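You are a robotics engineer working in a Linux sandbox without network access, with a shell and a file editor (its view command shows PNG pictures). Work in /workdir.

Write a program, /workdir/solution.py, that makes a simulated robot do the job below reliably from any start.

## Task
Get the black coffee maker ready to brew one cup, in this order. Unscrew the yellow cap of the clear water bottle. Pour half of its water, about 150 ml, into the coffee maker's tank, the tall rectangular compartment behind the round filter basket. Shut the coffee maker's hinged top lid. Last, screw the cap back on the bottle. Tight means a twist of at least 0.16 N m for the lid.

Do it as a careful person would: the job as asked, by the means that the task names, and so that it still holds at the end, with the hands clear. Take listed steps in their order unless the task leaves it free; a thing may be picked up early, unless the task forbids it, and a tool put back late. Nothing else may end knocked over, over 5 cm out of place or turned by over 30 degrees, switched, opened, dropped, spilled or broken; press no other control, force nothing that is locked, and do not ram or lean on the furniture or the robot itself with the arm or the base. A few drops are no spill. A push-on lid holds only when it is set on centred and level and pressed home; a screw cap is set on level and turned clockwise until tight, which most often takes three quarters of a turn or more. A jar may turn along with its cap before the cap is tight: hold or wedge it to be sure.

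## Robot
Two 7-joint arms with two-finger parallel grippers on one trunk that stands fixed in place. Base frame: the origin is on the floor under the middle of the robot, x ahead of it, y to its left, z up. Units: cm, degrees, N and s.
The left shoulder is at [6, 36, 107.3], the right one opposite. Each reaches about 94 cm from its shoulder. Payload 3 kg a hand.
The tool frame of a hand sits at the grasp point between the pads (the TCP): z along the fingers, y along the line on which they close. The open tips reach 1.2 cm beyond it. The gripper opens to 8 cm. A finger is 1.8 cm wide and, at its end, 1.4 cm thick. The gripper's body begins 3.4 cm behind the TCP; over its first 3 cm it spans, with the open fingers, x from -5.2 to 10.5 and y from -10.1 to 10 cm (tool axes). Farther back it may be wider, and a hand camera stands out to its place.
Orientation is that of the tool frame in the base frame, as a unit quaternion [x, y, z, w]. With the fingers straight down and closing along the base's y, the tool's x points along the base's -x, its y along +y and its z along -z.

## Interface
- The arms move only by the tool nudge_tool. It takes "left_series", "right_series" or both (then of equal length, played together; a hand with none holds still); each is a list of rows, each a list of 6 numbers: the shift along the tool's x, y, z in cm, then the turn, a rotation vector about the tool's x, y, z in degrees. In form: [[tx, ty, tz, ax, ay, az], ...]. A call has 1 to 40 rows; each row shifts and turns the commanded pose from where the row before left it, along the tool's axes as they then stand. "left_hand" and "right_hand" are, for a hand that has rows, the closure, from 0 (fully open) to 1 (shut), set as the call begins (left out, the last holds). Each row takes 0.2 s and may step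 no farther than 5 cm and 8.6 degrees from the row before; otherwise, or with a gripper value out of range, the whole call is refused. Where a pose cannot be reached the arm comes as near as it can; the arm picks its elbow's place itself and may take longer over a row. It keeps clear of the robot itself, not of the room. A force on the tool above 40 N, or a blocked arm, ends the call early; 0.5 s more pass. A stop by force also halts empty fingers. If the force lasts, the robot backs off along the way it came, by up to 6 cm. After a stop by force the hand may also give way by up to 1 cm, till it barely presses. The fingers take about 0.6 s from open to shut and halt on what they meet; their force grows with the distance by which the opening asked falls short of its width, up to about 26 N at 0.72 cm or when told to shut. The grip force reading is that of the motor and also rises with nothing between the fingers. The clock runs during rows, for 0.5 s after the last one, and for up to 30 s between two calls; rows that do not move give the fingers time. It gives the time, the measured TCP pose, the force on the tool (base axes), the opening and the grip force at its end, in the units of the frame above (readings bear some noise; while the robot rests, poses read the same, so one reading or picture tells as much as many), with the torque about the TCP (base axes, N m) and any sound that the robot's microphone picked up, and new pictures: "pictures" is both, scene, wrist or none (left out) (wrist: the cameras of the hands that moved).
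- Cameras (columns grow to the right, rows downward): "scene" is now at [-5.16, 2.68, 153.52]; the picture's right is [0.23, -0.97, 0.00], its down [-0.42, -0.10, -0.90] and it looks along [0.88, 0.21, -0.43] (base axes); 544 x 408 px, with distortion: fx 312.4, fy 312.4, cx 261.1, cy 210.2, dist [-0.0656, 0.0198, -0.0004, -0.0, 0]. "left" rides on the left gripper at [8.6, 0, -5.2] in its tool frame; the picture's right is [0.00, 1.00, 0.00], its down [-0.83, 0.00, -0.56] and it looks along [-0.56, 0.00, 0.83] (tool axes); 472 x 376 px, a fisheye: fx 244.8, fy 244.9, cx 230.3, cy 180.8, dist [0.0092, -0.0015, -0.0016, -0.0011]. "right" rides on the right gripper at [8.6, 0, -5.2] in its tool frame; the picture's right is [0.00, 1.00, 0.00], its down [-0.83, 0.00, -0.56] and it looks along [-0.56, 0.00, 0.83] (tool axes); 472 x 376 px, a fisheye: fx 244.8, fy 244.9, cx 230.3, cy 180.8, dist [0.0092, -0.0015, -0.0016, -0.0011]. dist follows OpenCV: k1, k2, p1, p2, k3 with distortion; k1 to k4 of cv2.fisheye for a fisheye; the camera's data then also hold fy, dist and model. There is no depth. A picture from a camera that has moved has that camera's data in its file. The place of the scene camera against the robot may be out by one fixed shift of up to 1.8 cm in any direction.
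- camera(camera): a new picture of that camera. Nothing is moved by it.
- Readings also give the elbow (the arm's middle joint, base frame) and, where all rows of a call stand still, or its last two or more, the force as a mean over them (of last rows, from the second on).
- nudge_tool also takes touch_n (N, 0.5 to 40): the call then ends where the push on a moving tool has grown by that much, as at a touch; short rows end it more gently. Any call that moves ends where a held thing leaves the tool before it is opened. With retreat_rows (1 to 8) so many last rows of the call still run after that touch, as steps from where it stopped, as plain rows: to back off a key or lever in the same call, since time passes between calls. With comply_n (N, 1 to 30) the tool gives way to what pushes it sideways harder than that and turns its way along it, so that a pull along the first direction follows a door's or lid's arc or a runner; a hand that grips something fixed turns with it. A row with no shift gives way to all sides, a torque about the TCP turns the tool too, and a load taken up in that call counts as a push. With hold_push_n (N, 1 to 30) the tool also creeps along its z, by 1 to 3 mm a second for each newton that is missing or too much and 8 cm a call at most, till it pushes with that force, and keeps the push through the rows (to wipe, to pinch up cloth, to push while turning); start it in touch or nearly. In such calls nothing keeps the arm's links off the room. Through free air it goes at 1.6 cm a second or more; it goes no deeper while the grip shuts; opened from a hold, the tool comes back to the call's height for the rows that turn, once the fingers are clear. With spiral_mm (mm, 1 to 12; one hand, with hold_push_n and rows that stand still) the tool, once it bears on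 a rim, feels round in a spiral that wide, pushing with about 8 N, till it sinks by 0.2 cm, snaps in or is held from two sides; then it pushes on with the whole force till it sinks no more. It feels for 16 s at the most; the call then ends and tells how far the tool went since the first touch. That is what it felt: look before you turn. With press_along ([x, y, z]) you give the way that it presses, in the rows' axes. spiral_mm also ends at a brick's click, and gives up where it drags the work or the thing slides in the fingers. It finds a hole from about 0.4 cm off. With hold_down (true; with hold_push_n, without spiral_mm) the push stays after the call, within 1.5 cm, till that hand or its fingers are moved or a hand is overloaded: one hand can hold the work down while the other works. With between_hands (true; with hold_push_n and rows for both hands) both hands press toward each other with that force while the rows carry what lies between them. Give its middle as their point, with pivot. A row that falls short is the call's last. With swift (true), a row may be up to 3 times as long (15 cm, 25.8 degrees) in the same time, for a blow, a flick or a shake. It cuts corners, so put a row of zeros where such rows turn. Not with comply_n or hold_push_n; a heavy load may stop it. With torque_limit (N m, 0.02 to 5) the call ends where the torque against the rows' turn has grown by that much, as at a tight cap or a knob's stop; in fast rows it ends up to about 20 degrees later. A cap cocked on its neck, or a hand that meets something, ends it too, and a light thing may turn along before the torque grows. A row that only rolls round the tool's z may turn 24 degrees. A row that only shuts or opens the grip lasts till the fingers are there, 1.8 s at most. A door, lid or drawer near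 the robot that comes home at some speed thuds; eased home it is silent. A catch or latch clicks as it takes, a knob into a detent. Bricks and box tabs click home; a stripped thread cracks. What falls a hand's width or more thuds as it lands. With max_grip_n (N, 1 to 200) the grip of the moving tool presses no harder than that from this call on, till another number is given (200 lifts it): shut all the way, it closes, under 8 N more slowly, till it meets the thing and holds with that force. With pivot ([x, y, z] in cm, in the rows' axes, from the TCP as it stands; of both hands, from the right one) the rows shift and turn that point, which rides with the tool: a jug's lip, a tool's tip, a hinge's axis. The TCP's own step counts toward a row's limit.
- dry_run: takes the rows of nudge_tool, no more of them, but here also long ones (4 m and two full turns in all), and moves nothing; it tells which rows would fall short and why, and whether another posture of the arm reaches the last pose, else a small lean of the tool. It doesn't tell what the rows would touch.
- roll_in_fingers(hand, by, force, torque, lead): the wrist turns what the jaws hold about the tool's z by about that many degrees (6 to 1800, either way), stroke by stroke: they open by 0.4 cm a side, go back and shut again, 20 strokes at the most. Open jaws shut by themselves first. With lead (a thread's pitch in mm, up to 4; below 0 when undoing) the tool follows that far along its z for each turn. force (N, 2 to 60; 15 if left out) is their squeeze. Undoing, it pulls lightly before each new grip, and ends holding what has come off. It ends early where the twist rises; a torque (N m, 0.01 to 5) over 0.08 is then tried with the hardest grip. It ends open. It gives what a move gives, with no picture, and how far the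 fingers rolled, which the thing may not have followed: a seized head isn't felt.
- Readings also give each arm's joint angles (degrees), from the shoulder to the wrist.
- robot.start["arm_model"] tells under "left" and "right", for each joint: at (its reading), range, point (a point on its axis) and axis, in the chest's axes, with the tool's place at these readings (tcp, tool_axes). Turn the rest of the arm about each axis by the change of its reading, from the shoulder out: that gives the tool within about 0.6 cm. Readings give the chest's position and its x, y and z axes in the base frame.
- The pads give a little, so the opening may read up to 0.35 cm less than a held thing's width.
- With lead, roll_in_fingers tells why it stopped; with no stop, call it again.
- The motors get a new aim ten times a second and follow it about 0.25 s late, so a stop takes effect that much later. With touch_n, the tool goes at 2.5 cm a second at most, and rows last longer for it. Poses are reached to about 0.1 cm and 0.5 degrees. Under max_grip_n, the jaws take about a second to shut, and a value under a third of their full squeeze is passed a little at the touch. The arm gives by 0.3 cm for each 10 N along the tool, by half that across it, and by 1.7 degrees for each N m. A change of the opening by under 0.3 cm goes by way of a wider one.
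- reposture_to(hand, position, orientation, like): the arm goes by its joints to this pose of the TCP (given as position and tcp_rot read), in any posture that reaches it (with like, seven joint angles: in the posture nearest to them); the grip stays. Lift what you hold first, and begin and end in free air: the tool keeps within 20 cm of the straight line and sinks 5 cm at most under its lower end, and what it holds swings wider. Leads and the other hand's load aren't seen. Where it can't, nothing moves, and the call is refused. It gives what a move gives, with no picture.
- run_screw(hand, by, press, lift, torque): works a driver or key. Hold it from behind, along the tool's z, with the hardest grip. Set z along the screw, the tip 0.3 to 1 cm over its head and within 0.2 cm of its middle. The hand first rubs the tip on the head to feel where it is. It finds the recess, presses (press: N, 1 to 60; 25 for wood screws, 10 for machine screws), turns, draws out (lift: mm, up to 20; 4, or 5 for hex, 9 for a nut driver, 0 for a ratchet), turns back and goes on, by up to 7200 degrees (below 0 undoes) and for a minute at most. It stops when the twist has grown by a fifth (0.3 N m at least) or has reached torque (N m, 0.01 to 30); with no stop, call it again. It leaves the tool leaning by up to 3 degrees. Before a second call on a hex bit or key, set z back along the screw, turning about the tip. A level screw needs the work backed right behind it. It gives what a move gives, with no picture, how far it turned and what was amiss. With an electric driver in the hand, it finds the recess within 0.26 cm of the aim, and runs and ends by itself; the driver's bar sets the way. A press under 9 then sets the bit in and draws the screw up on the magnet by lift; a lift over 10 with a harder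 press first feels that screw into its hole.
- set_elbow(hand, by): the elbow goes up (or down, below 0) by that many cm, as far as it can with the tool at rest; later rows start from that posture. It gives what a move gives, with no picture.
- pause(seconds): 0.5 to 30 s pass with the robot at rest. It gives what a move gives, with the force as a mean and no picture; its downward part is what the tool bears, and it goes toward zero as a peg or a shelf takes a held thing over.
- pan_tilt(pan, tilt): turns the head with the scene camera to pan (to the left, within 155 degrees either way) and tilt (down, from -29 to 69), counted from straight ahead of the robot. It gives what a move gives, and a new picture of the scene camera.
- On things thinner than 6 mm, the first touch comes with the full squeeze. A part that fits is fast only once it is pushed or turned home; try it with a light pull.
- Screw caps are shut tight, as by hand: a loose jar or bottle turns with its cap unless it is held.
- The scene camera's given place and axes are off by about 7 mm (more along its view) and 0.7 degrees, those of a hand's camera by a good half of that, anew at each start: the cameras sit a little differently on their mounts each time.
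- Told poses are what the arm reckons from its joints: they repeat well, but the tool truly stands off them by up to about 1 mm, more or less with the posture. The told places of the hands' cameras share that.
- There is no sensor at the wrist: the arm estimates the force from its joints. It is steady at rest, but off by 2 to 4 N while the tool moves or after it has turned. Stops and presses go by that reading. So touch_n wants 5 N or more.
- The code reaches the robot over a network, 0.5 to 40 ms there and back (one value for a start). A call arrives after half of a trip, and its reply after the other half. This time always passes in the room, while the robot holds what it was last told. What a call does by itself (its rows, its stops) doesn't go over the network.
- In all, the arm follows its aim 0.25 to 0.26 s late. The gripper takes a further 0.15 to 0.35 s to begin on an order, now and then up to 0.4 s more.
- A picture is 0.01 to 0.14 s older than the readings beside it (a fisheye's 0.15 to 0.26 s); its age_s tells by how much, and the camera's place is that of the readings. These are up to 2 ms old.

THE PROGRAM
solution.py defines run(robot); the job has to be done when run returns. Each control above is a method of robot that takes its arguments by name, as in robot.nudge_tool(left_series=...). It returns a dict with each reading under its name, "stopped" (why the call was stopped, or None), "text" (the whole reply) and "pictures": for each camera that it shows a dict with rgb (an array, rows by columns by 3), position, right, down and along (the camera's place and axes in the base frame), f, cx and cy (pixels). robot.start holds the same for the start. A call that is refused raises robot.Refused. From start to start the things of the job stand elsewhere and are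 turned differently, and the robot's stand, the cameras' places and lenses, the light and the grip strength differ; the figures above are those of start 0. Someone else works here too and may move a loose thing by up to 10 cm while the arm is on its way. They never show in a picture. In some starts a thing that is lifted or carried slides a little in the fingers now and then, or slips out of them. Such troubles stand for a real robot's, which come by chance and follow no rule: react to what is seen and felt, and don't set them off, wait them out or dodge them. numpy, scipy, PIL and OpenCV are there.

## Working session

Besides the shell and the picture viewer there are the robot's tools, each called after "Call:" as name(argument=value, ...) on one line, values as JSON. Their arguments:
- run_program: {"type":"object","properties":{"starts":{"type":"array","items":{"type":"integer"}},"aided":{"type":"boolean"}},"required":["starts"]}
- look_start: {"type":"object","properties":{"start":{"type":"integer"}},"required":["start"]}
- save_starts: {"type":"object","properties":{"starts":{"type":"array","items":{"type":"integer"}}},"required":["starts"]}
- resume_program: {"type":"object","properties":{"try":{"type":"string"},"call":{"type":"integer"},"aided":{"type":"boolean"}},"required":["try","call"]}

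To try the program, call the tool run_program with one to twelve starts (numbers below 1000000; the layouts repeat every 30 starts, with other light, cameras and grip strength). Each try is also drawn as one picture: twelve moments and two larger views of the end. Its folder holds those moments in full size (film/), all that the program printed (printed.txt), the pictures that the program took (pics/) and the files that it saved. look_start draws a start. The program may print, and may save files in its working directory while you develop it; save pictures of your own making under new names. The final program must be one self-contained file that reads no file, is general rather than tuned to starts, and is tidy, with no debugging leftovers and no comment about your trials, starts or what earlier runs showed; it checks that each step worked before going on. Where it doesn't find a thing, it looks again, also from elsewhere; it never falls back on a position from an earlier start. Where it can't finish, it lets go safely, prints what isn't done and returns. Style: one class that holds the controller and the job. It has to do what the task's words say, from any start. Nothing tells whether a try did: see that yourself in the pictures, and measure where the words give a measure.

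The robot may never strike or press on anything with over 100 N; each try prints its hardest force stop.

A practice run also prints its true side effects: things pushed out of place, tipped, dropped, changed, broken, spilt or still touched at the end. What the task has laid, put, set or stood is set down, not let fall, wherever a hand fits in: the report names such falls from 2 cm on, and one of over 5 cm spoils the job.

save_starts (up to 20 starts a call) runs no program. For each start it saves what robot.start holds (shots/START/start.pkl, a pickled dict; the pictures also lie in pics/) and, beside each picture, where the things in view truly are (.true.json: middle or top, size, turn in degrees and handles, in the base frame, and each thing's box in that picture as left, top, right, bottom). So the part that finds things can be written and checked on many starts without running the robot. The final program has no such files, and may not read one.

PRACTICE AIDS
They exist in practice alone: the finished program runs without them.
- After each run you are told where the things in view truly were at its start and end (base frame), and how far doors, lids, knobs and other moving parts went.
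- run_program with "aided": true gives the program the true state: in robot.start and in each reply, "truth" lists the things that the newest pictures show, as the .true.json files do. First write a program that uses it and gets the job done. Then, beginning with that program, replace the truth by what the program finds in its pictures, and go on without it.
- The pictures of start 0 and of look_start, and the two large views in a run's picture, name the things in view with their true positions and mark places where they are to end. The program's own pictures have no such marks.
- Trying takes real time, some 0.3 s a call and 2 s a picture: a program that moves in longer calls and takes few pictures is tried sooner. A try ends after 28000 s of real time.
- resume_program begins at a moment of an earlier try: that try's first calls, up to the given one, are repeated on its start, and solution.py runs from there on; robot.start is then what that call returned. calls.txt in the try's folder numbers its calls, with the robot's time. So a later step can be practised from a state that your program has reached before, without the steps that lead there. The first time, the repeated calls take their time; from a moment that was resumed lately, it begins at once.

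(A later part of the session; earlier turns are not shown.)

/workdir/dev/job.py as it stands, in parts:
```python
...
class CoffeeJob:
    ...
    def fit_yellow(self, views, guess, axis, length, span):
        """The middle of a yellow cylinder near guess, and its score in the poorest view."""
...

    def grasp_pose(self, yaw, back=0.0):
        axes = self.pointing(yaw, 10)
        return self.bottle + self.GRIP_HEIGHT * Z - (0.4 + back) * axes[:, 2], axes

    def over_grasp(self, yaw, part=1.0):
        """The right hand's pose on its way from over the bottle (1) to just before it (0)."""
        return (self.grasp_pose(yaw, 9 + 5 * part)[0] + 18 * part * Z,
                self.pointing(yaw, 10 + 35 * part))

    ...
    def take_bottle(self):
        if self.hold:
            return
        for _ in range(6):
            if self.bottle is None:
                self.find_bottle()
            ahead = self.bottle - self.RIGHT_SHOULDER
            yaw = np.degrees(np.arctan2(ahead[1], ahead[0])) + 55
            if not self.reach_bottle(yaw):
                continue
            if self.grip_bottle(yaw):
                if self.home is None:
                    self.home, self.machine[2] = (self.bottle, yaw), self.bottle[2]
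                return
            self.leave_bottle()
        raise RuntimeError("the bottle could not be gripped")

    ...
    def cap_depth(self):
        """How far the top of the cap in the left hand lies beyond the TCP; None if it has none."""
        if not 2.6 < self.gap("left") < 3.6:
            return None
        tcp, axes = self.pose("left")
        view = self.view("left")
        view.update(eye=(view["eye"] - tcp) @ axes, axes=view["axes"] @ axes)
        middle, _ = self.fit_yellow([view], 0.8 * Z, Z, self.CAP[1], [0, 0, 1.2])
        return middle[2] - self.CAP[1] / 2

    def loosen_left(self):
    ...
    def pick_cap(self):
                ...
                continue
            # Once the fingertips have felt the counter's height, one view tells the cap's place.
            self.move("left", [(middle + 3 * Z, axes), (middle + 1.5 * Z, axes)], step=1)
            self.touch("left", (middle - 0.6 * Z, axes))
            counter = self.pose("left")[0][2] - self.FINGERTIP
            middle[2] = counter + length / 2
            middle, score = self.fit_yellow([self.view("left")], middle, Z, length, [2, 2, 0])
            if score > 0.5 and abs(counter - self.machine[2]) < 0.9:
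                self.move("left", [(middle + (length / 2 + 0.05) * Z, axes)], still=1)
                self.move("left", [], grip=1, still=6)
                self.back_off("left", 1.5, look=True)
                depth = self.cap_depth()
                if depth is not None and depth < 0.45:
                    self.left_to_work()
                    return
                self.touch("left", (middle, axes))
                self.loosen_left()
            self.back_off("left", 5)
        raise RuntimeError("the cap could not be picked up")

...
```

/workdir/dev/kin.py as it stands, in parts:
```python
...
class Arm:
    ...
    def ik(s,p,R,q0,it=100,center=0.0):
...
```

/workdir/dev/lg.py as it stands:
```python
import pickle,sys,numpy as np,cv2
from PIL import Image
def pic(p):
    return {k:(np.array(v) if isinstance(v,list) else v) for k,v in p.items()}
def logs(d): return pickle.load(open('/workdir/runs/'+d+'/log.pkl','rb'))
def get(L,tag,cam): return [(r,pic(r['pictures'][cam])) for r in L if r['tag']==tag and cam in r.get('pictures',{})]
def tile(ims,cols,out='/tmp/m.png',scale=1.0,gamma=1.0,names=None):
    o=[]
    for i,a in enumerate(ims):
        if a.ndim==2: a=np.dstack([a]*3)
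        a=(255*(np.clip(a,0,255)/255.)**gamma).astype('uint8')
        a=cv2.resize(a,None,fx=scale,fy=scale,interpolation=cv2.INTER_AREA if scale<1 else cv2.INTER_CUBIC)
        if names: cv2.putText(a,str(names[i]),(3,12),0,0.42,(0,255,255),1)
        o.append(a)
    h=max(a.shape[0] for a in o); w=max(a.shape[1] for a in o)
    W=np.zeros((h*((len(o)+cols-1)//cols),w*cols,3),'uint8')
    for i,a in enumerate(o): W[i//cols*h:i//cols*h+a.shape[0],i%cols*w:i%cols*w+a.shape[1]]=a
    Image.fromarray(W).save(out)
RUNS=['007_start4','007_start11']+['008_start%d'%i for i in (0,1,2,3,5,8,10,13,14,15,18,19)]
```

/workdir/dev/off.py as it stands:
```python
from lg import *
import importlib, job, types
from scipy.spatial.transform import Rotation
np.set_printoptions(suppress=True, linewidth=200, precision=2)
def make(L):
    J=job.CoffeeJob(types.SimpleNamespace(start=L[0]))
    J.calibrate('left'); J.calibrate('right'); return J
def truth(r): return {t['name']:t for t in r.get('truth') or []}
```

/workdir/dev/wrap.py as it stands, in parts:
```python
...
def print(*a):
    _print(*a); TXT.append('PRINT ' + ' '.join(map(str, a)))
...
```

View /tmp/m.png

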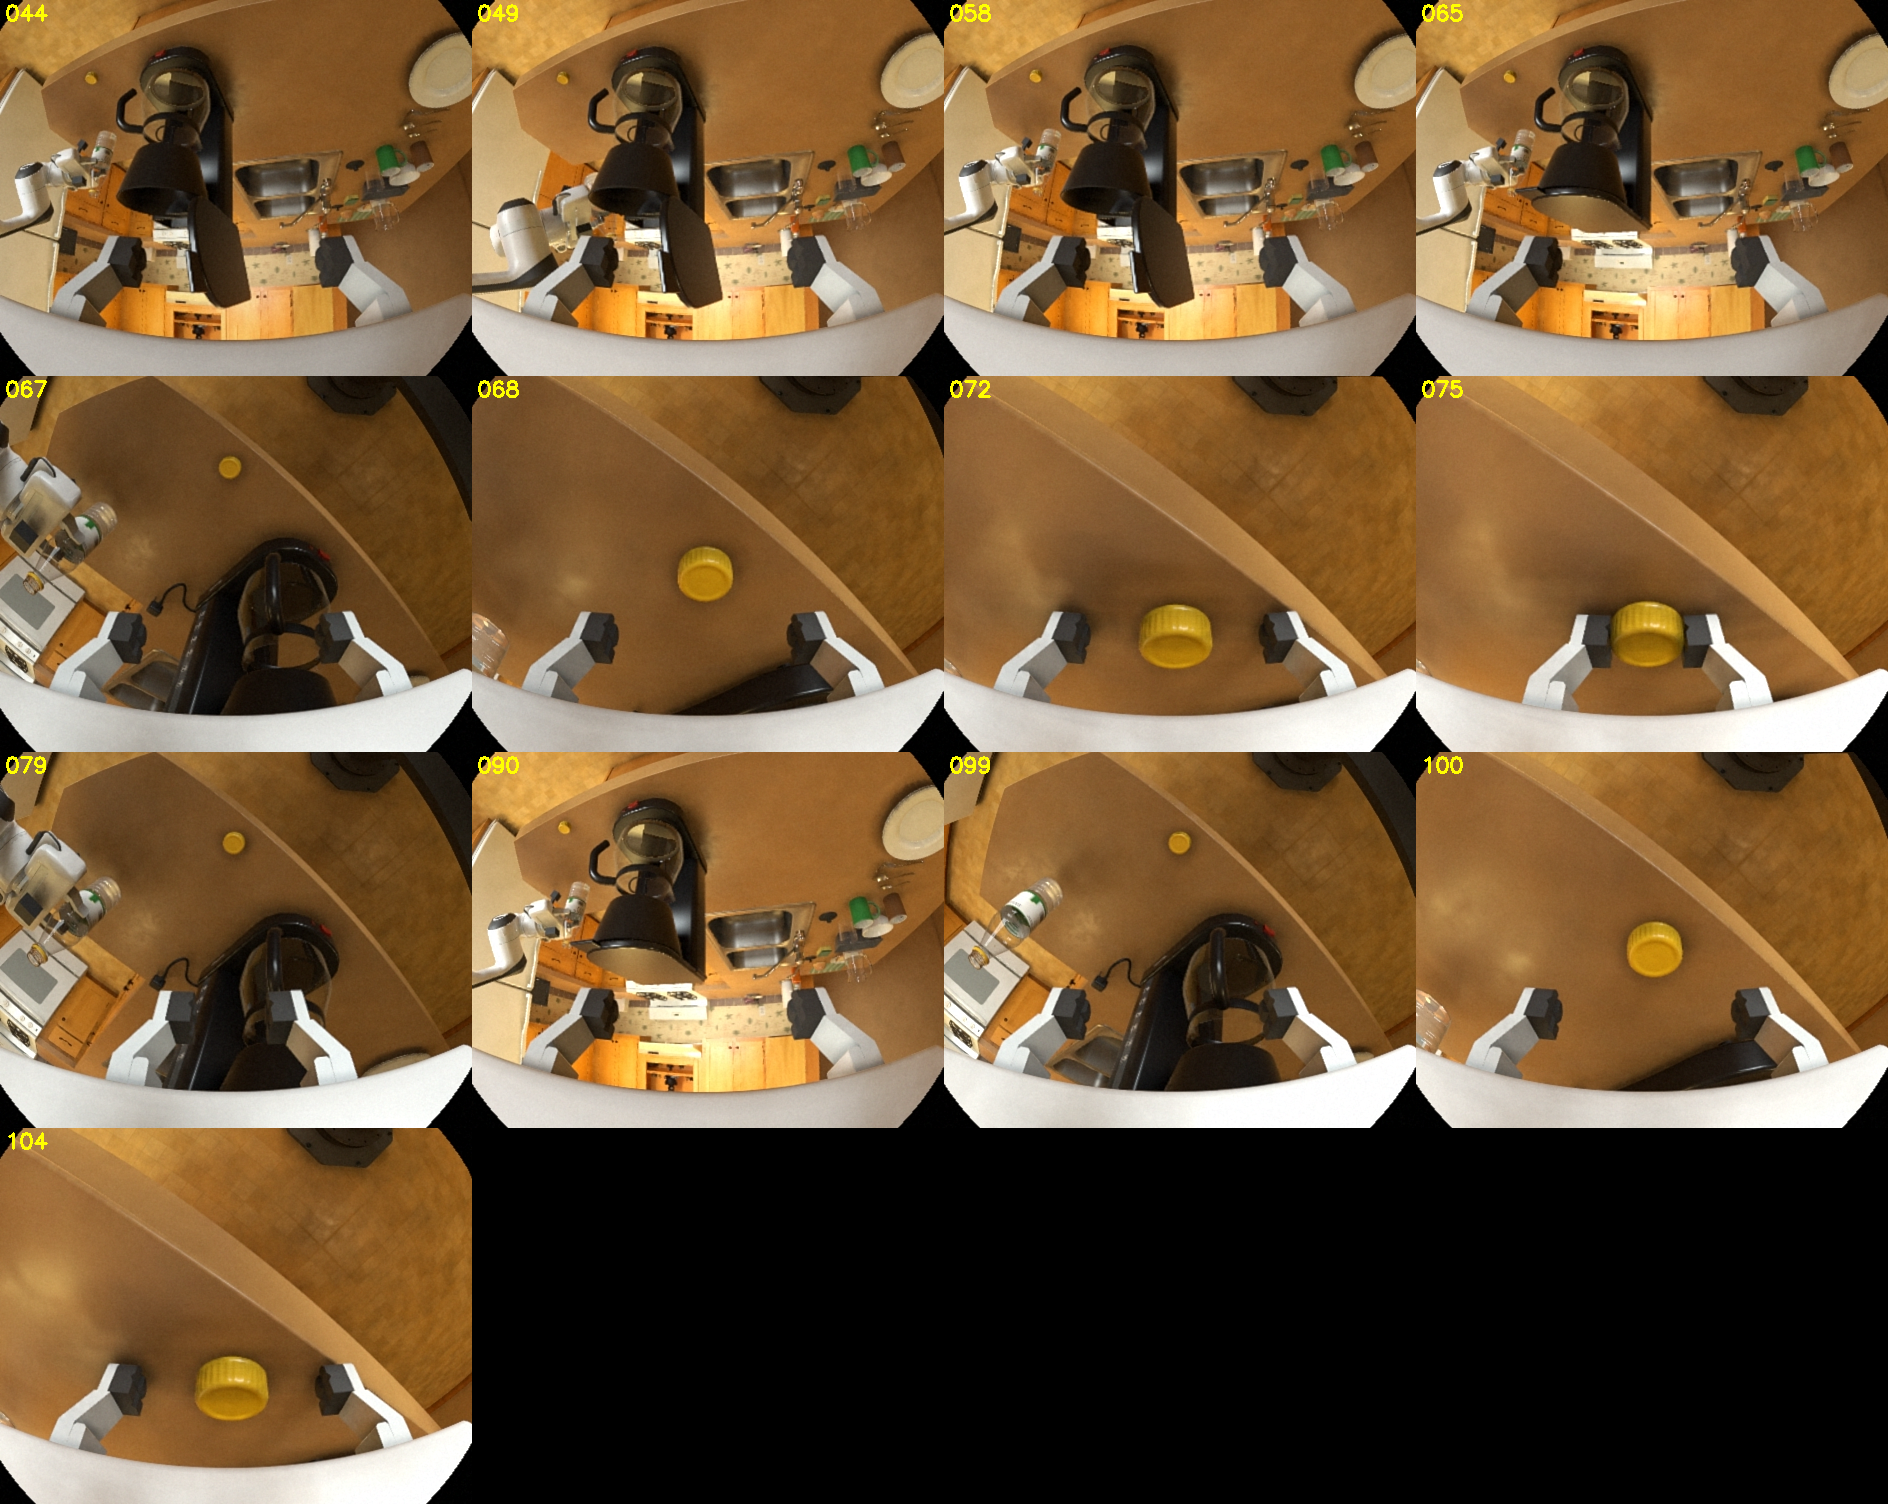

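```bash
cd /workdir/dev; python3 - <<'E'
from off import *
import glob,os,re
for d in sorted(glob.glob('../runs/01[345]*')):
    d=os.path.basename(d); L=logs(d)
    for i,r in enumerate(L):
        if r.get('tag','').endswith('pick_cap>touch'):
            print(d,[ (x['tag'].split('>')[-1][:5],x['left_position'][2],round(x['left_ft_force'][2],1)) for x in L[i:i+5]])
    t=open(f'../runs/{d}/trace.txt').read()
    print('    depth',re.findall(r'cap_depth -> (\S+)',t))
E
```

```text
013_start103 [('touch', 92.61, 0.8), ('view', 92.61, 0.8), ('pick_', 92.59, 1.6), ('pick_', 92.59, 1.9), ('back_', 94.14, -0.9)]
    depth ['0.30', '0.35', '0.35', '0.00', '0.03']
013_start104 [('touch', 92.51, 1.7), ('view', 92.51, 1.7), ('pick_', 92.52, 1.2), ('pick_', 92.52, 0.8), ('back_', 94.01, -1.3)]
    depth ['0.08', '-0.02', '0.03']
013_start105 [('touch', 92.63, -0.1), ('view', 92.63, -0.1), ('pick_', 92.64, -1.1), ('pick_', 92.64, -0.9), ('back_', 94.15, -0.2)]
    depth ['0.08', '0.00', '0.03']
013_start135 [('touch', 92.65, -0.4), ('view', 92.65, -0.4), ('pick_', 92.64, -1.3), ('pick_', 92.64, -1.6), ('back_', 94.16, -2.9)]
    depth ['0.22', '-0.02', '0.28']
013_start92 [('touch', 92.52, 1.7), ('view', 92.52, 1.7), ('pick_', 92.53, 2.1), ('pick_', 92.55, -0.3), ('back_', 94.06, -0.5)]
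    depth ['0.10', '0.12', '0.18', '0.00', '0.00']
013_start93 [('touch', 92.62, 1.2), ('view', 92.62, 1.2), ('pick_', 92.62, 0.1), ('pick_', 92.62, 0.0), ('back_', 94.18, -0.9)]
    depth ['0.10', '0.05', '0.03']
013_start94 [('touch', 92.65, 0.4), ('view', 92.65, 0.4), ('pick_', 92.66, 0.3), ('pick_', 92.66, 0.7), ('back_', 94.21, -1.9)]
    depth ['0.18', '-0.07', '0.03']
013_start95 [('touch', 92.75, 0.6), ('view', 92.75, 0.6), ('pick_', 92.76, -0.4), ('pick_', 92.76, -0.6), ('back_', 94.29, -1.0)]
    depth ['0.08', '0.03', '0.25']
013_start97 [('touch', 92.69, 1.3), ('view', 92.69, 1.3), ('pick_', 92.71, 0.8), ('pick_', 92.71, 0.8), ('back_', 94.2, -0.4)]
    depth ['0.20', 'None', '-0.02', '0.05']
013_start98 [('touch', 92.63, 0.0), ('view', 92.63, 0.0), ('pick_', 92.63, -0.3), ('pick_', 92.64, 0.3), ('back_', 94.18, -1.0)]
    depth ['None', '0.18', '-0.05', '0.28']
014_start122 [('touch', 92.65, -2.1), ('view', 92.65, -2.1), ('pick_', 92.66, -1.7), ('pick_', 92.68, -2.5), ('back_', 94.18, -2.1)]
    depth ['0.10', '0.00', '0.00']
014_start123 [('touch', 92.67, 0.1), ('view', 92.67, 0.1), ('pick_', 92.71, -3.0), ('pick_', 92.7, -2.7), ('back_', 94.2, -2.2)]
    depth ['0.28', '0.05', '0.08']
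014_start124 [('touch', 92.61, 0.6), ('view', 92.61, 0.6), ('pick_', 92.59, -1.7), ('pick_', 92.6, -1.9), ('back_', 94.15, -2.3)]
    depth ['0.18', '-0.02', '0.00']
014_start125 [('touch', 92.67, -2.8), ('view', 92.67, -2.8), ('pick_', 92.64, -3.0), ('pick_', 92.65, -3.5), ('back_', 94.16, -3.8)]
    depth ['0.12', '0.00', '0.00']
014_start127 [('touch', 92.67, 0.4), ('view', 92.67, 0.4), ('pick_', 92.69, -0.5), ('pick_', 92.69, -0.5), ('back_', 94.25, -1.5)]
    depth ['0.10', '-0.02', '0.25']
014_start134 [('touch', 92.57, 0.2), ('view', 92.57, 0.2), ('pick_', 92.54, 0.6), ('pick_', 92.54, 0.2), ('back_', 94.12, 0.4)]
    depth ['0.20', '-0.07', '-0.07']
014_start136 [('touch', 92.61, 0.0), ('view', 92.61, 0.0), ('pick_', 92.63, -0.8), ('pick_', 92.63, -1.0), ('back_', 94.16, -0.5)]
    depth ['0.10', '0.08', '0.08', '0.00', '-0.02']
014_start165 [('touch', 92.67, -0.9), ('view', 92.67, -0.9), ('pick_', 92.65, -0.2), ('pick_', 92.65, -1.1), ('back_', 94.22, -1.8)]
    depth ['0.10', '0.03', '0.03']
015_start151 [('touch', 92.59, 0.9), ('view', 92.59, 0.9), ('pick_', 92.61, 0.5), ('pick_', 92.61, 0.6), ('back_', 94.16, -0.1)]
015_start151 [('touch', 92.63, -0.4), ('view', 92.63, -0.4), ('pick_', 92.62, -0.7), ('pick_', 92.63, -0.9), ('back_', 94.17, -3.2)]
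    depth ['0.18', '0.08', '0.03', '0.05', '0.08', '0.05']
015_start152 [('touch', 92.5, -0.9), ('view', 92.5, -0.9), ('pick_', 92.53, -2.1), ('pick_', 92.53, -2.0), ('back_', 94.07, -2.3)]
015_start152 [('touch', 92.49, 0.1), ('view', 92.49, 0.1), ('pick_', 92.5, -0.6), ('pick_', 92.5, -1.0), ('back_', 94.04, -1.6)]
    depth ['0.30', '-0.02', '0.00', 'None', '0.20', '0.03', '0.03']
015_start156 [('touch', 92.68, 0.9), ('view', 92.68, 0.9), ('pick_', 92.71, 0.3), ('pick_', 92.7, 0.9), ('back_', 94.25, -1.1)]
    depth ['0.05', '0.00', '0.03']
015_start158 [('touch', 92.62, 0.0), ('view', 92.62, 0.0), ('pick_', 92.65, -0.3), ('pick_', 92.65, -0.3), ('back_', 94.11, -1.1)]
    depth ['None', '0.18', '0.00', '0.00']
015_start159 [('touch', 92.61, 0.5), ('view', 92.61, 0.5), ('pick_', 92.61, 0.0), ('pick_', 92.62, 0.2), ('back_', 94.12, -0.7)]
    depth ['0.05', '-0.02', '0.40']
015_start163 [('touch', 92.7, 1.2), ('view', 92.7, 1.2), ('pick_', 92.7, 1.0), ('pick_', 92.71, 1.1), ('back_', 94.22, -0.4)]
    depth ['0.08', '0.12', '0.12', '0.00', '0.00']
```

```bash
cd /workdir/dev; cat > t23.py <<'E'
from kin import *
import job
np.set_printoptions(suppress=True,linewidth=200)
class R: start={}
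J=job.CoffeeJob(R); r=Arm('right'); Z=job.Z
S=J.RIGHT_SHOULDER
q=[0,10,0,100,80,60,-110]
def wrist(p,Rm):
    best=r.ik(p,Rm,[0,40,0,60,80,100,-110],it=200,center=0.05)
    return best
for b in [(84,-27.7),(87.3,-24.9),(87.6,-14.7),(84.6,-9.6),(90,-27),(92,-27),(95.9,-27.6),(97.5,-27)]:
    J.bottle=np.array([*b,91.4]); a=J.bottle-S; br=np.degrees(np.arctan2(a[1],a[0]))
    print(b,'reach %.1f'%np.hypot(*a[:2]))
    for off in (55,45,35,25,15,5):
        o=[]
        for pose in (J.over_grasp(br+off),J.over_grasp(br+off,0.5),J.over_grasp(br+off,0),J.grasp_pose(br+off)):
            qq,e=wrist(*pose); o.append('e%.1f q4 %3.0f q5 %4.0f q6 %3.0f q7 %4.0f'%(e,qq[3],qq[4],qq[5],qq[6]))
        print('   ',off,' | '.join(o))
E
python3 t23.py
```

```text
(84, -27.7) reach 78.4
    55 e0.0 q4  77 q5   52 q6  77 q7  -86 | e0.0 q4  91 q5   73 q6  69 q7 -106 | e0.0 q4  95 q5   93 q6  73 q7 -126 | e0.0 q4  87 q5   96 q6  66 q7 -124
    45 e0.0 q4  91 q5   49 q6  63 q7  -80 | e0.0 q4 103 q5   77 q6  55 q7 -105 | e0.0 q4 105 q5  103 q6  63 q7 -130 | e0.0 q4  93 q5  105 q6  56 q7 -129
    35 e0.0 q4 102 q5   45 q6  50 q7  -70 | e0.0 q4 110 q5   82 q6  41 q7 -104 | e0.0 q4 112 q5  114 q6  53 q7 -136 | e0.0 q4  96 q5  117 q6  46 q7 -134
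    25 e0.0 q4 110 q5   39 q6  38 q7  -57 | e0.0 q4 115 q5   90 q6  27 q7 -104 | e0.0 q4 116 q5  129 q6  44 q7 -144 | e0.0 q4  97 q5  130 q6  38 q7 -142
    15 e0.0 q4 116 q5   29 q6  28 q7  -39 | e0.0 q4 115 q5  100 q6  13 q7 -106 | e0.0 q4 117 q5  147 q6  37 q7 -154 | e0.0 q4  97 q5  147 q6  31 q7 -151
    5 e0.0 q4 119 q5   12 q6  22 q7  -15 | e0.0 q4 110 q5  120 q6  -1 q7 -120 | e0.7 q4 117 q5  164 q6  33 q7 -163 | e0.3 q4  96 q5  164 q6  28 q7 -153
(87.3, -24.9) reach 82.1
    55 e0.0 q4  65 q5   53 q6  79 q7  -83 | e0.0 q4  82 q5   73 q6  69 q7 -103 | e0.0 q4  86 q5   93 q6  72 q7 -122 | e0.0 q4  76 q5   94 q6  64 q7 -120
    45 e0.0 q4  82 q5   50 q6  65 q7  -78 | e0.0 q4  94 q5   77 q6  56 q7 -103 | e0.0 q4  96 q5  102 q6  61 q7 -127 | e0.0 q4  83 q5  103 q6  54 q7 -125
    35 e0.0 q4  93 q5   46 q6  52 q7  -69 | e0.0 q4 103 q5   81 q6  42 q7 -102 | e0.0 q4 104 q5  113 q6  51 q7 -133 | e0.0 q4  87 q5  114 q6  44 q7 -130
    25 e0.0 q4 102 q5   39 q6  40 q7  -57 | e0.0 q4 107 q5   87 q6  27 q7 -101 | e0.0 q4 108 q5  128 q6  42 q7 -141 | e0.0 q4  88 q5  127 q6  35 q7 -138
    15 e0.0 q4 108 q5   28 q6  30 q7  -39 | e0.0 q4 109 q5   96 q6  13 q7 -102 | e0.0 q4 109 q5  145 q6  35 q7 -152 | e0.0 q4  87 q5  144 q6  28 q7 -148
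    5 e0.0 q4 112 q5   11 q6  23 q7  -14 | e0.0 q4 104 q5  110 q6  -1 q7 -108 | e0.4 q4 109 q5  164 q6  31 q7 -159 | e0.0 q4  85 q5  164 q6  24 q7 -155
(87.6, -14.7) reach 84.3
    55 e0.0 q4  55 q5   53 q6  81 q7  -80 | e0.0 q4  75 q5   72 q6  69 q7 -100 | e0.0 q4  79 q5   91 q6  70 q7 -120 | e0.0 q4  68 q5   91 q6  63 q7 -116
    45 e0.0 q4  75 q5   50 q6  67 q7  -76 | e0.0 q4  88 q5   76 q6  56 q7 -100 | e0.0 q4  91 q5  100 q6  59 q7 -125 | e0.0 q4  75 q5  100 q6  52 q7 -121
    35 e0.0 q4  88 q5   46 q6  53 q7  -68 | e0.0 q4  97 q5   80 q6  42 q7 -100 | e0.0 q4  98 q5  111 q6  49 q7 -132 | e0.0 q4  80 q5  110 q6  42 q7 -128
    25 e0.0 q4  97 q5   40 q6  41 q7  -56 | e0.0 q4 103 q5   85 q6  27 q7  -99 | e0.0 q4 102 q5  126 q6  40 q7 -140 | e0.0 q4  81 q5  124 q6  32 q7 -136
    15 e0.0 q4 103 q5   29 q6  31 q7  -39 | e0.0 q4 104 q5   92 q6  13 q7  -98 | e0.0 q4 103 q5  144 q6  33 q7 -151 | e0.0 q4  79 q5  141 q6  25 q7 -146
    5 e0.0 q4 107 q5   12 q6  24 q7  -15 | e0.0 q4 101 q5  102 q6  -1 q7 -101 | e0.2 q4 103 q5  164 q6  29 q7 -159 | e0.0 q4  77 q5  163 q6  20 q7 -155
(84.6, -9.6) reach 82.9
    55 e0.0 q4  62 q5   52 q6  80 q7  -82 | e0.0 q4  79 q5   72 q6  69 q7 -102 | e0.0 q4  83 q5   90 q6  70 q7 -121 | e0.0 q4  73 q5   92 q6  63 q7 -119
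    45 e0.0 q4  79 q5   49 q6  65 q7  -77 | e0.0 q4  92 q5   75 q6  55 q7 -102 | e0.0 q4  94 q5  100 q6  60 q7 -127 | e0.0 q4  80 q5  100 q6  52 q7 -124
    35 e0.0 q4  91 q5   45 q6  52 q7  -68 | e0.0 q4 101 q5   80 q6  41 q7 -101 | e0.0 q4 102 q5  112 q6  50 q7 -133 | e0.0 q4  84 q5  111 q6  42 q7 -130
    25 e0.0 q4 100 q5   39 q6  40 q7  -56 | e0.0 q4 106 q5   86 q6  27 q7 -100 | e0.0 q4 105 q5  127 q6  41 q7 -142 | e0.0 q4  85 q5  125 q6  33 q7 -138
    15 e0.0 q4 106 q5   28 q6  30 q7  -39 | e0.0 q4 107 q5   94 q6  13 q7 -101 | e0.0 q4 107 q5  145 q6  33 q7 -153 | e0.0 q4  84 q5  143 q6  26 q7 -148
    5 e0.0 q4 110 q5   11 q6  24 q7  -14 | e0.0 q4 103 q5  107 q6  -1 q7 -107 | e0.4 q4 107 q5  164 q6  30 q7 -160 | e0.0 q4  82 q5  164 q6  22 q7 -157
(90, -27) reach 84.5
    55 e0.0 q4  54 q5   54 q6  82 q7  -80 | e0.0 q4  74 q5   73 q6  70 q7 -100 | e0.0 q4  79 q5   92 q6  71 q7 -119 | e0.0 q4  67 q5   93 q6  64 q7 -116
    45 e0.0 q4  74 q5   51 q6  67 q7  -76 | e0.0 q4  88 q5   77 q6  56 q7 -100 | e0.0 q4  90 q5  101 q6  61 q7 -125 | e0.0 q4  75 q5  101 q6  53 q7 -121
    35 e0.0 q4  87 q5   47 q6  54 q7  -68 | e0.0 q4  97 q5   81 q6  42 q7 -100 | e0.0 q4  98 q5  112 q6  50 q7 -131 | e0.0 q4  79 q5  111 q6  43 q7 -127
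    25 e0.0 q4  96 q5   40 q6  41 q7  -56 | e0.0 q4 102 q5   86 q6  28 q7  -99 | e0.0 q4 102 q5  126 q6  41 q7 -139 | e0.0 q4  81 q5  124 q6  33 q7 -134
    15 e0.0 q4 103 q5   30 q6  31 q7  -39 | e0.0 q4 104 q5   92 q6  14 q7  -98 | e0.0 q4 103 q5  144 q6  33 q7 -150 | e0.0 q4  79 q5  142 q6  26 q7 -144
    5 e0.0 q4 106 q5   12 q6  25 q7  -15 | e0.0 q4 101 q5  101 q6  -0 q7 -100 | e0.2 q4 103 q5  164 q6  29 q7 -158 | e0.0 q4  77 q5  162 q6  20 q7 -153
(92, -27) reach 86.5
    55 e0.0 q4  40 q5   55 q6  85 q7  -76 | e0.0 q4  67 q5   73 q6  71 q7  -98 | e0.0 q4  72 q5   91 q6  71 q7 -117 | e0.0 q4  58 q5   91 q6  63 q7 -112
    45 e0.0 q4  67 q5   52 q6  69 q7  -75 | e0.0 q4  83 q5   76 q6  57 q7  -98 | e0.0 q4  85 q5  100 q6  60 q7 -123 | e0.0 q4  68 q5   99 q6  52 q7 -118
    35 e0.0 q4  81 q5   48 q6  55 q7  -67 | e0.0 q4  92 q5   80 q6  43 q7  -98 | e0.0 q4  93 q5  111 q6  49 q7 -129 | e0.0 q4  73 q5  109 q6  41 q7 -124
    25 e0.0 q4  91 q5   41 q6  43 q7  -56 | e0.0 q4  98 q5   85 q6  28 q7  -96 | e0.0 q4  97 q5  125 q6  40 q7 -137 | e0.0 q4  74 q5  122 q6  32 q7 -131
    15 e0.0 q4  98 q5   31 q6  32 q7  -39 | e0.0 q4 100 q5   90 q6  14 q7  -95 | e0.0 q4  98 q5  143 q6  32 q7 -148 | e0.0 q4  72 q5  138 q6  23 q7 -141
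    5 e0.0 q4 102 q5   15 q6  26 q7  -17 | e0.0 q4  98 q5   94 q6  -0 q7  -93 | e0.1 q4  98 q5  164 q6  27 q7 -158 | e0.0 q4  69 q5  160 q6  17 q7 -150
(95.9, -27.6) reach 90.3
    55 e3.0 q4  15 q5   -3 q6  87 q7  -62 | e0.0 q4  49 q5   72 q6  73 q7  -91 | e0.0 q4  56 q5   90 q6  70 q7 -110 | e0.2 q4  23 q5    1 q6  54 q7  -87
    45 e0.0 q4  49 q5   54 q6  74 q7  -70 | e0.0 q4  70 q5   75 q6  58 q7  -94 | e0.0 q4  73 q5   98 q6  58 q7 -118 | e0.0 q4  49 q5   94 q6  51 q7 -109
    35 e0.0 q4  69 q5   49 q6  59 q7  -65 | e0.0 q4  82 q5   79 q6  44 q7  -93 | e0.0 q4  82 q5  109 q6  47 q7 -125 | e0.0 q4  57 q5  103 q6  40 q7 -115
    25 e0.0 q4  80 q5   43 q6  46 q7  -55 | e0.0 q4  89 q5   82 q6  30 q7  -91 | e0.0 q4  87 q5  122 q6  37 q7 -133 | e0.0 q4  59 q5  114 q6  28 q7 -122
    15 e0.0 q4  88 q5   34 q6  36 q7  -40 | e0.0 q4  91 q5   84 q6  15 q7  -88 | e0.0 q4  88 q5  140 q6  29 q7 -144 | e0.0 q4  56 q5  128 q6  18 q7 -131
    5 e0.0 q4  92 q5   21 q6  29 q7  -20 | e0.0 q4  91 q5   82 q6   2 q7  -79 | e0.0 q4  87 q5  163 q6  23 q7 -156 | e0.0 q4  49 q5  150 q6   9 q7 -139
(97.5, -27) reach 91.9
    55 e4.8 q4  38 q5   -0 q6  75 q7  -62 | e0.0 q4  32 q5   71 q6  75 q7  -84 | e0.0 q4  46 q5   88 q6  69 q7 -106 | e1.8 q4  11 q5    0 q6  58 q7  -86
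    45 e0.0 q4  32 q5   54 q6  78 q7  -64 | e0.0 q4  64 q5   75 q6  59 q7  -91 | e0.0 q4  67 q5   97 q6  57 q7 -115 | e0.0 q4  33 q5   91 q6  51 q7 -101
    35 e0.0 q4  62 q5   50 q6  61 q7  -63 | e0.0 q4  77 q5   78 q6  44 q7  -91 | e0.0 q4  77 q5  107 q6  46 q7 -122 | e0.0 q4  48 q5   99 q6  39 q7 -109
    25 e0.0 q4  75 q5   44 q6  48 q7  -54 | e0.0 q4  84 q5   80 q6  30 q7  -89 | e0.0 q4  82 q5  120 q6  36 q7 -131 | e0.0 q4  50 q5  109 q6  27 q7 -116
    15 e0.0 q4  83 q5   36 q6  38 q7  -39 | e0.0 q4  87 q5   82 q6  16 q7  -84 | e0.0 q4  83 q5  139 q6  27 q7 -142 | e0.0 q4  47 q5  120 q6  16 q7 -122
    5 e0.0 q4  87 q5   24 q6  31 q7  -21 | e0.0 q4  88 q5   77 q6   3 q7  -73 | e0.0 q4  81 q5  161 q6  21 q7 -153 | e0.0 q4  33 q5  131 q6   3 q7 -125
```

```bash
cd /workdir; cat > solution.py <<'E'
def run(robot):
    def show(n, r): print(n, r['left_position'], r['left_ft_force'], r['left_finger_gap'], r.get('stopped'))
    show('start', robot.start)
    show('close', robot.nudge_tool(left_series=[[0.0]*6]*6, left_hand=1))
E
```

```text
(no output)
```

Call:
resume_program(try="016_start20", call=56)

```text
start 20: the program ran to its end; ended at 168 s after 1 calls; force stops 1, the hardest at 40 N; side effects: water bottle is still touched; water bottle/cap is still touched; picture: runs/017_start20/film.png
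truly, at the start (base frame, cm): water bottle middle [57.1, -14.2, 102.0], turned 87.0 degrees; coffee maker middle [65.9, 7.0, 106.6], turned -90.0 degrees; coffee maker lid middle [66.1, 16.7, 130.0], turned to 100.0 degrees (shut 0.0, open 100.0); lid middle [57.1, -14.2, 112.4], turned 87.0 degrees
truly, at the end (base frame, cm): water bottle middle [75.3, -26.3, 102.1], turned 78.0 degrees; coffee maker middle [65.9, 7.0, 106.6], turned -90.0 degrees; coffee maker lid middle [66.1, 7.0, 122.7], turned to -0.0 degrees (shut 0.0, open 100.0); lid middle [52.7, -12.9, 92.1], turned 168.0 degrees; coffee maker switch middle [52.8, 6.9, 93.6], turned to 0.0 degrees (shut 0.0, open 16.0); coffee pot middle [60.4, 4.9, 102.7], turned -125.0 degrees; coffee maker cord middle [79.8, -3.8, 93.1]
truly, parts that move: coffee maker lid turns from 0 (shut) to 100 (open) degrees: 100 at the start, -0 to 100 on the way, -0 at the end; coffee maker switch turns from 0 (shut) to 16 (open) degrees: 0 at the start, 0 to 0 on the way, 0 at the end
start [52.55, -12.96, 92.53] [-0.1, -0.7, -0.2] 7.98 None
close [52.56, -12.96, 92.54] [-0.5, 0.5, -0.3] 3.04 stopped in row 1 (left hand): the force on the tool passed its limit at 40 N (the readings are from after the stop); the commanded pose is now the measured one
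```

```bash
cd /workdir; cat > solution.py <<'E'
def run(robot):
    def show(n, r): print(n, r['left_position'], r['left_ft_force'], r['left_finger_gap'], r['left_grasp_force'], r.get('stopped'))
    show('start', robot.start)
    show('up', robot.nudge_tool(left_series=[[0,0,-0.1,0,0,0],[0.0]*6]))
    for k in range(6):
        show('close', robot.nudge_tool(left_series=[[0.0]*6]*6, left_hand=1))
        show('open', robot.nudge_tool(left_series=[[0.0]*6]*6, left_hand=0))
        show('down', robot.nudge_tool(left_series=[[0,0.1*(-1)**k,0.025,0,0,0],[0.0]*6]))
E
grep -h -B1 "cap_depth ->" runs/01[2345]*/trace.txt | grep fit_yellow | sed 's/.*, //' | sort | uniq -c | head
```

```text
      1 0.34)
      1 0.43)
      1 0.45)
      2 0.46)
      2 0.50)
      1 0.53)
      2 0.54)
      1 0.57)
      2 0.58)
      2 0.59)
```

Call:
resume_program(try="016_start20", call=56)

```text
start 20: the program ran to its end; ended at 202 s after 19 calls; force stops 0; side effects: water bottle is still touched; picture: runs/018_start20/film.png
truly, at the start (base frame, cm): water bottle middle [57.1, -14.2, 102.0], turned 87.0 degrees; coffee maker middle [65.9, 7.0, 106.6], turned -90.0 degrees; coffee maker lid middle [66.1, 16.7, 130.0], turned to 100.0 degrees (shut 0.0, open 100.0); lid middle [57.1, -14.2, 112.4], turned 87.0 degrees
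truly, at the end (base frame, cm): water bottle middle [75.3, -26.3, 102.1], turned 78.0 degrees; coffee maker middle [65.9, 7.0, 106.6], turned -90.0 degrees; coffee maker lid middle [66.1, 7.0, 122.7], turned to -0.0 degrees (shut 0.0, open 100.0); lid middle [53.0, -13.1, 92.0], turned 168.0 degrees; coffee maker switch middle [52.8, 6.9, 93.6], turned to 0.0 degrees (shut 0.0, open 16.0); coffee pot middle [60.4, 4.9, 102.7], turned -125.0 degrees
truly, parts that move: coffee maker lid turns from 0 (shut) to 100 (open) degrees: 100 at the start, -0 to 100 on the way, -0 at the end; coffee maker switch turns from 0 (shut) to 16 (open) degrees: 0 at the start, 0 to 0 on the way, 0 at the end
start [52.55, -12.96, 92.53] [-0.1, -0.7, -0.2] 7.98 0.0 None
up [52.56, -12.95, 92.63] [-0.5, -0.2, -0.9] 7.98 0.2 None
close [52.56, -12.96, 92.65] [-0.4, -0.1, -0.4] 3.04 45.2 None
open [52.56, -12.96, 92.64] [-0.2, -0.2, -1.1] 7.98 0.1 None
down [52.44, -12.96, 92.63] [-0.7, 0.5, -0.2] 7.98 0.1 None
close [52.47, -12.88, 92.64] [-1.2, 0.5, -0.4] 3.04 45.0 None
open [52.47, -12.88, 92.64] [-1.3, 0.5, -0.6] 8.0 0.2 None
down [52.57, -12.97, 92.64] [-1.4, 0.2, -1.4] 8.0 0.1 None
close [52.57, -12.98, 92.66] [-0.8, 0.0, -0.3] 3.04 45.4 None
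open [52.57, -12.97, 92.66] [-0.9, 0.0, -1.0] 8.0 0.0 None
down [52.47, -12.89, 92.65] [0.1, -0.2, -0.9] 8.0 0.0 None
close [52.47, -12.88, 92.64] [-0.1, -0.2, -0.6] 3.04 44.8 None
open [52.47, -12.88, 92.64] [-0.2, -0.2, -0.5] 8.0 0.1 None
down [52.59, -12.97, 92.64] [-0.2, 0.4, -0.7] 8.0 0.0 None
close [52.6, -12.96, 92.61] [-0.1, 0.1, -0.8] 3.04 44.6 None
open [52.53, -12.96, 92.62] [0.1, -0.5, -1.0] 8.0 0.1 None
down [52.52, -12.87, 92.61] [-0.1, -0.6, -1.4] 8.0 0.0 None
close [52.52, -12.87, 92.61] [-0.1, -0.8, -1.2] 3.04 44.6 None
open [52.53, -12.87, 92.62] [-0.4, -0.7, -1.6] 8.0 0.1 None
down [52.56, -12.95, 92.57] [-0.2, 0.3, 0.1] 8.0 0.0 None
```

```bash
cd /workdir; cp dev/job.py dev/job_v16.py; python3 - <<'E'
s=open('dev/job.py').read()
def rep(a,b):
    global s
    assert s.count(a)==1,a
    s=s.replace(a,b)
rep("(length / 2 + 0.05) * Z","(length / 2 + 0.18) * Z")
rep("depth is not None and depth < 0.45","depth is not None and depth < 0.5")
rep('''        middle, _ = self.fit_yellow([view], 0.8 * Z, Z, self.CAP[1], [0, 0, 1.2])
        return middle[2] - self.CAP[1] / 2
''','''        middle, score = self.fit_yellow([view], 0.8 * Z, Z, self.CAP[1], [0, 0, 1.2])
        return middle[2] - self.CAP[1] / 2 if score > 0.15 else None
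''')
rep('''            ahead = self.bottle - self.RIGHT_SHOULDER
            yaw = np.degrees(np.arctan2(ahead[1], ahead[0])) + 55
''','''            yaw = self.grasp_yaw()
''')
rep('''    def grasp_pose(self, yaw, back=0.0):
''','''    def grasp_yaw(self):
        """The hand comes at the bottle from its right; at a far one, more along the arm."""
        x, y, _ = self.bottle - self.RIGHT_SHOULDER
        return np.degrees(np.arctan2(y, x)) + np.interp(np.hypot(x, y), [82, 90], [55, 32])

    def grasp_pose(self, yaw, back=0.0):
''')
open('dev/job.py','w').write(s)
E
cat dev/job.py dev/wrap.py > solution.py
```

```text
(no output)
```

Call:
run_program(starts=[23,53,20,59], aided=true)

```text
start 23: the program ran to its end; ended at 255 s after 87 calls; force stops 0; side effects: none; picture: runs/019_start23/film.png
truly, at the start (base frame, cm): water bottle middle [95.9, -27.6, 102.0], turned 87.0 degrees; coffee maker middle [75.9, 7.0, 106.6], turned -90.0 degrees; coffee maker lid middle [76.1, 16.7, 130.0], turned to 100.0 degrees (shut 0.0, open 100.0)
truly, at the end (base frame, cm): water bottle middle [95.8, -27.6, 102.0], turned 86.0 degrees; coffee maker middle [75.9, 7.0, 106.6], turned -90.0 degrees; coffee maker lid middle [76.1, 7.0, 122.7], turned to -0.0 degrees (shut 0.0, open 100.0); lid middle [95.8, -27.6, 112.4], turned 80.0 degrees; coffee maker plug middle [96.0, -7.0, 93.5], turned -89.0 degrees; coffee pot middle [70.4, 5.0, 102.7], turned -125.0 degrees; coffee maker cord middle [89.8, -3.8, 93.1]
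truly, parts that move: coffee maker lid turns from 0 (shut) to 100 (open) degrees: 100 at the start, -0 to 100 on the way, -0 at the end; coffee maker switch turns from 0 (shut) to 16 (open) degrees: 0 at the start, 0 to 0 on the way, 0 at the end
The water line shows about 155 ml poured.

start 53: the program ran to its end; ended at 264 s after 88 calls; force stops 0; side effects: none; picture: runs/019_start53/film.png
truly, at the start (base frame, cm): water bottle middle [95.9, -27.6, 102.0], turned 87.0 degrees; coffee maker middle [75.9, 7.0, 106.6], turned -90.0 degrees; coffee maker lid middle [76.1, 16.7, 130.0], turned to 100.0 degrees (shut 0.0, open 100.0)
truly, at the end (base frame, cm): water bottle middle [96.1, -27.5, 102.0], turned 83.0 degrees; coffee maker middle [75.9, 7.0, 106.6], turned -90.0 degrees; coffee maker lid middle [76.1, 7.0, 122.7], turned to -0.0 degrees (shut 0.0, open 100.0); lid middle [96.1, -27.5, 112.4], turned 82.0 degrees; coffee maker plug middle [96.0, -7.1, 93.5], turned -89.0 degrees; coffee pot middle [70.4, 4.9, 102.7], turned -125.0 degrees; coffee maker cord middle [89.8, -3.8, 93.1]
truly, parts that move: coffee maker lid turns from 0 (shut) to 100 (open) degrees: 100 at the start, -0 to 100 on the way, -0 at the end; coffee maker switch turns from 0 (shut) to 16 (open) degrees: 0 at the start, 0 to 0 on the way, 0 at the end
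The water line shows about 151 ml poured.

start 20: the program ran to its end; ended at 265 s after 86 calls; force stops 0; side effects: none; picture: runs/019_start20/film.png
truly, at the start (base frame, cm): water bottle middle [57.1, -14.2, 102.0], turned 87.0 degrees; coffee maker middle [65.9, 7.0, 106.6], turned -90.0 degrees; coffee maker lid middle [66.1, 16.7, 130.0], turned to 100.0 degrees (shut 0.0, open 100.0); lid middle [57.1, -14.2, 112.4], turned 87.0 degrees
truly, at the end (base frame, cm): water bottle middle [57.2, -14.3, 102.0], turned 88.0 degrees; coffee maker middle [65.9, 7.0, 106.6], turned -90.0 degrees; coffee maker lid middle [66.1, 7.0, 122.7], turned to -0.0 degrees (shut 0.0, open 100.0); lid middle [57.2, -14.3, 112.4], turned -98.0 degrees; coffee pot middle [60.4, 4.9, 102.7], turned -125.0 degrees
truly, parts that move: coffee maker lid turns from 0 (shut) to 100 (open) degrees: 100 at the start, -0 to 100 on the way, -0 at the end; coffee maker switch turns from 0 (shut) to 16 (open) degrees: 0 at the start, 0 to 0 on the way, 0 at the end
The water line shows about 151 ml poured.

start 59: the program ran to its end; ended at 302 s after 99 calls; force stops 0; side effects: none; picture: runs/019_start59/film.png
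truly, at the start (base frame, cm): water bottle middle [87.6, -14.7, 102.0], turned 135.0 degrees; coffee maker middle [70.9, 7.0, 106.6], turned -90.0 degrees; coffee maker lid middle [71.1, 16.7, 130.0], turned to 100.0 degrees (shut 0.0, open 100.0)
truly, at the end (base frame, cm): water bottle middle [87.6, -14.5, 102.0], turned 140.0 degrees; coffee maker middle [70.9, 7.0, 106.6], turned -90.0 degrees; coffee maker lid middle [71.1, 7.0, 122.7], turned to -0.0 degrees (shut 0.0, open 100.0); lid middle [87.6, -14.5, 112.4], turned -55.0 degrees; coffee maker plug middle [91.0, -7.1, 93.5], turned -89.0 degrees; coffee maker cord middle [84.8, -3.8, 93.1]; coffee pot middle [65.4, 4.9, 102.7], turned -125.0 degrees
truly, parts that move: coffee maker lid turns from 0 (shut) to 100 (open) degrees: 100 at the start, -0 to 100 on the way, -0 at the end; coffee maker switch turns from 0 (shut) to 16 (open) degrees: 0 at the start, 0 to 0 on the way, 0 at the end
The water line shows about 163 ml poured.
```

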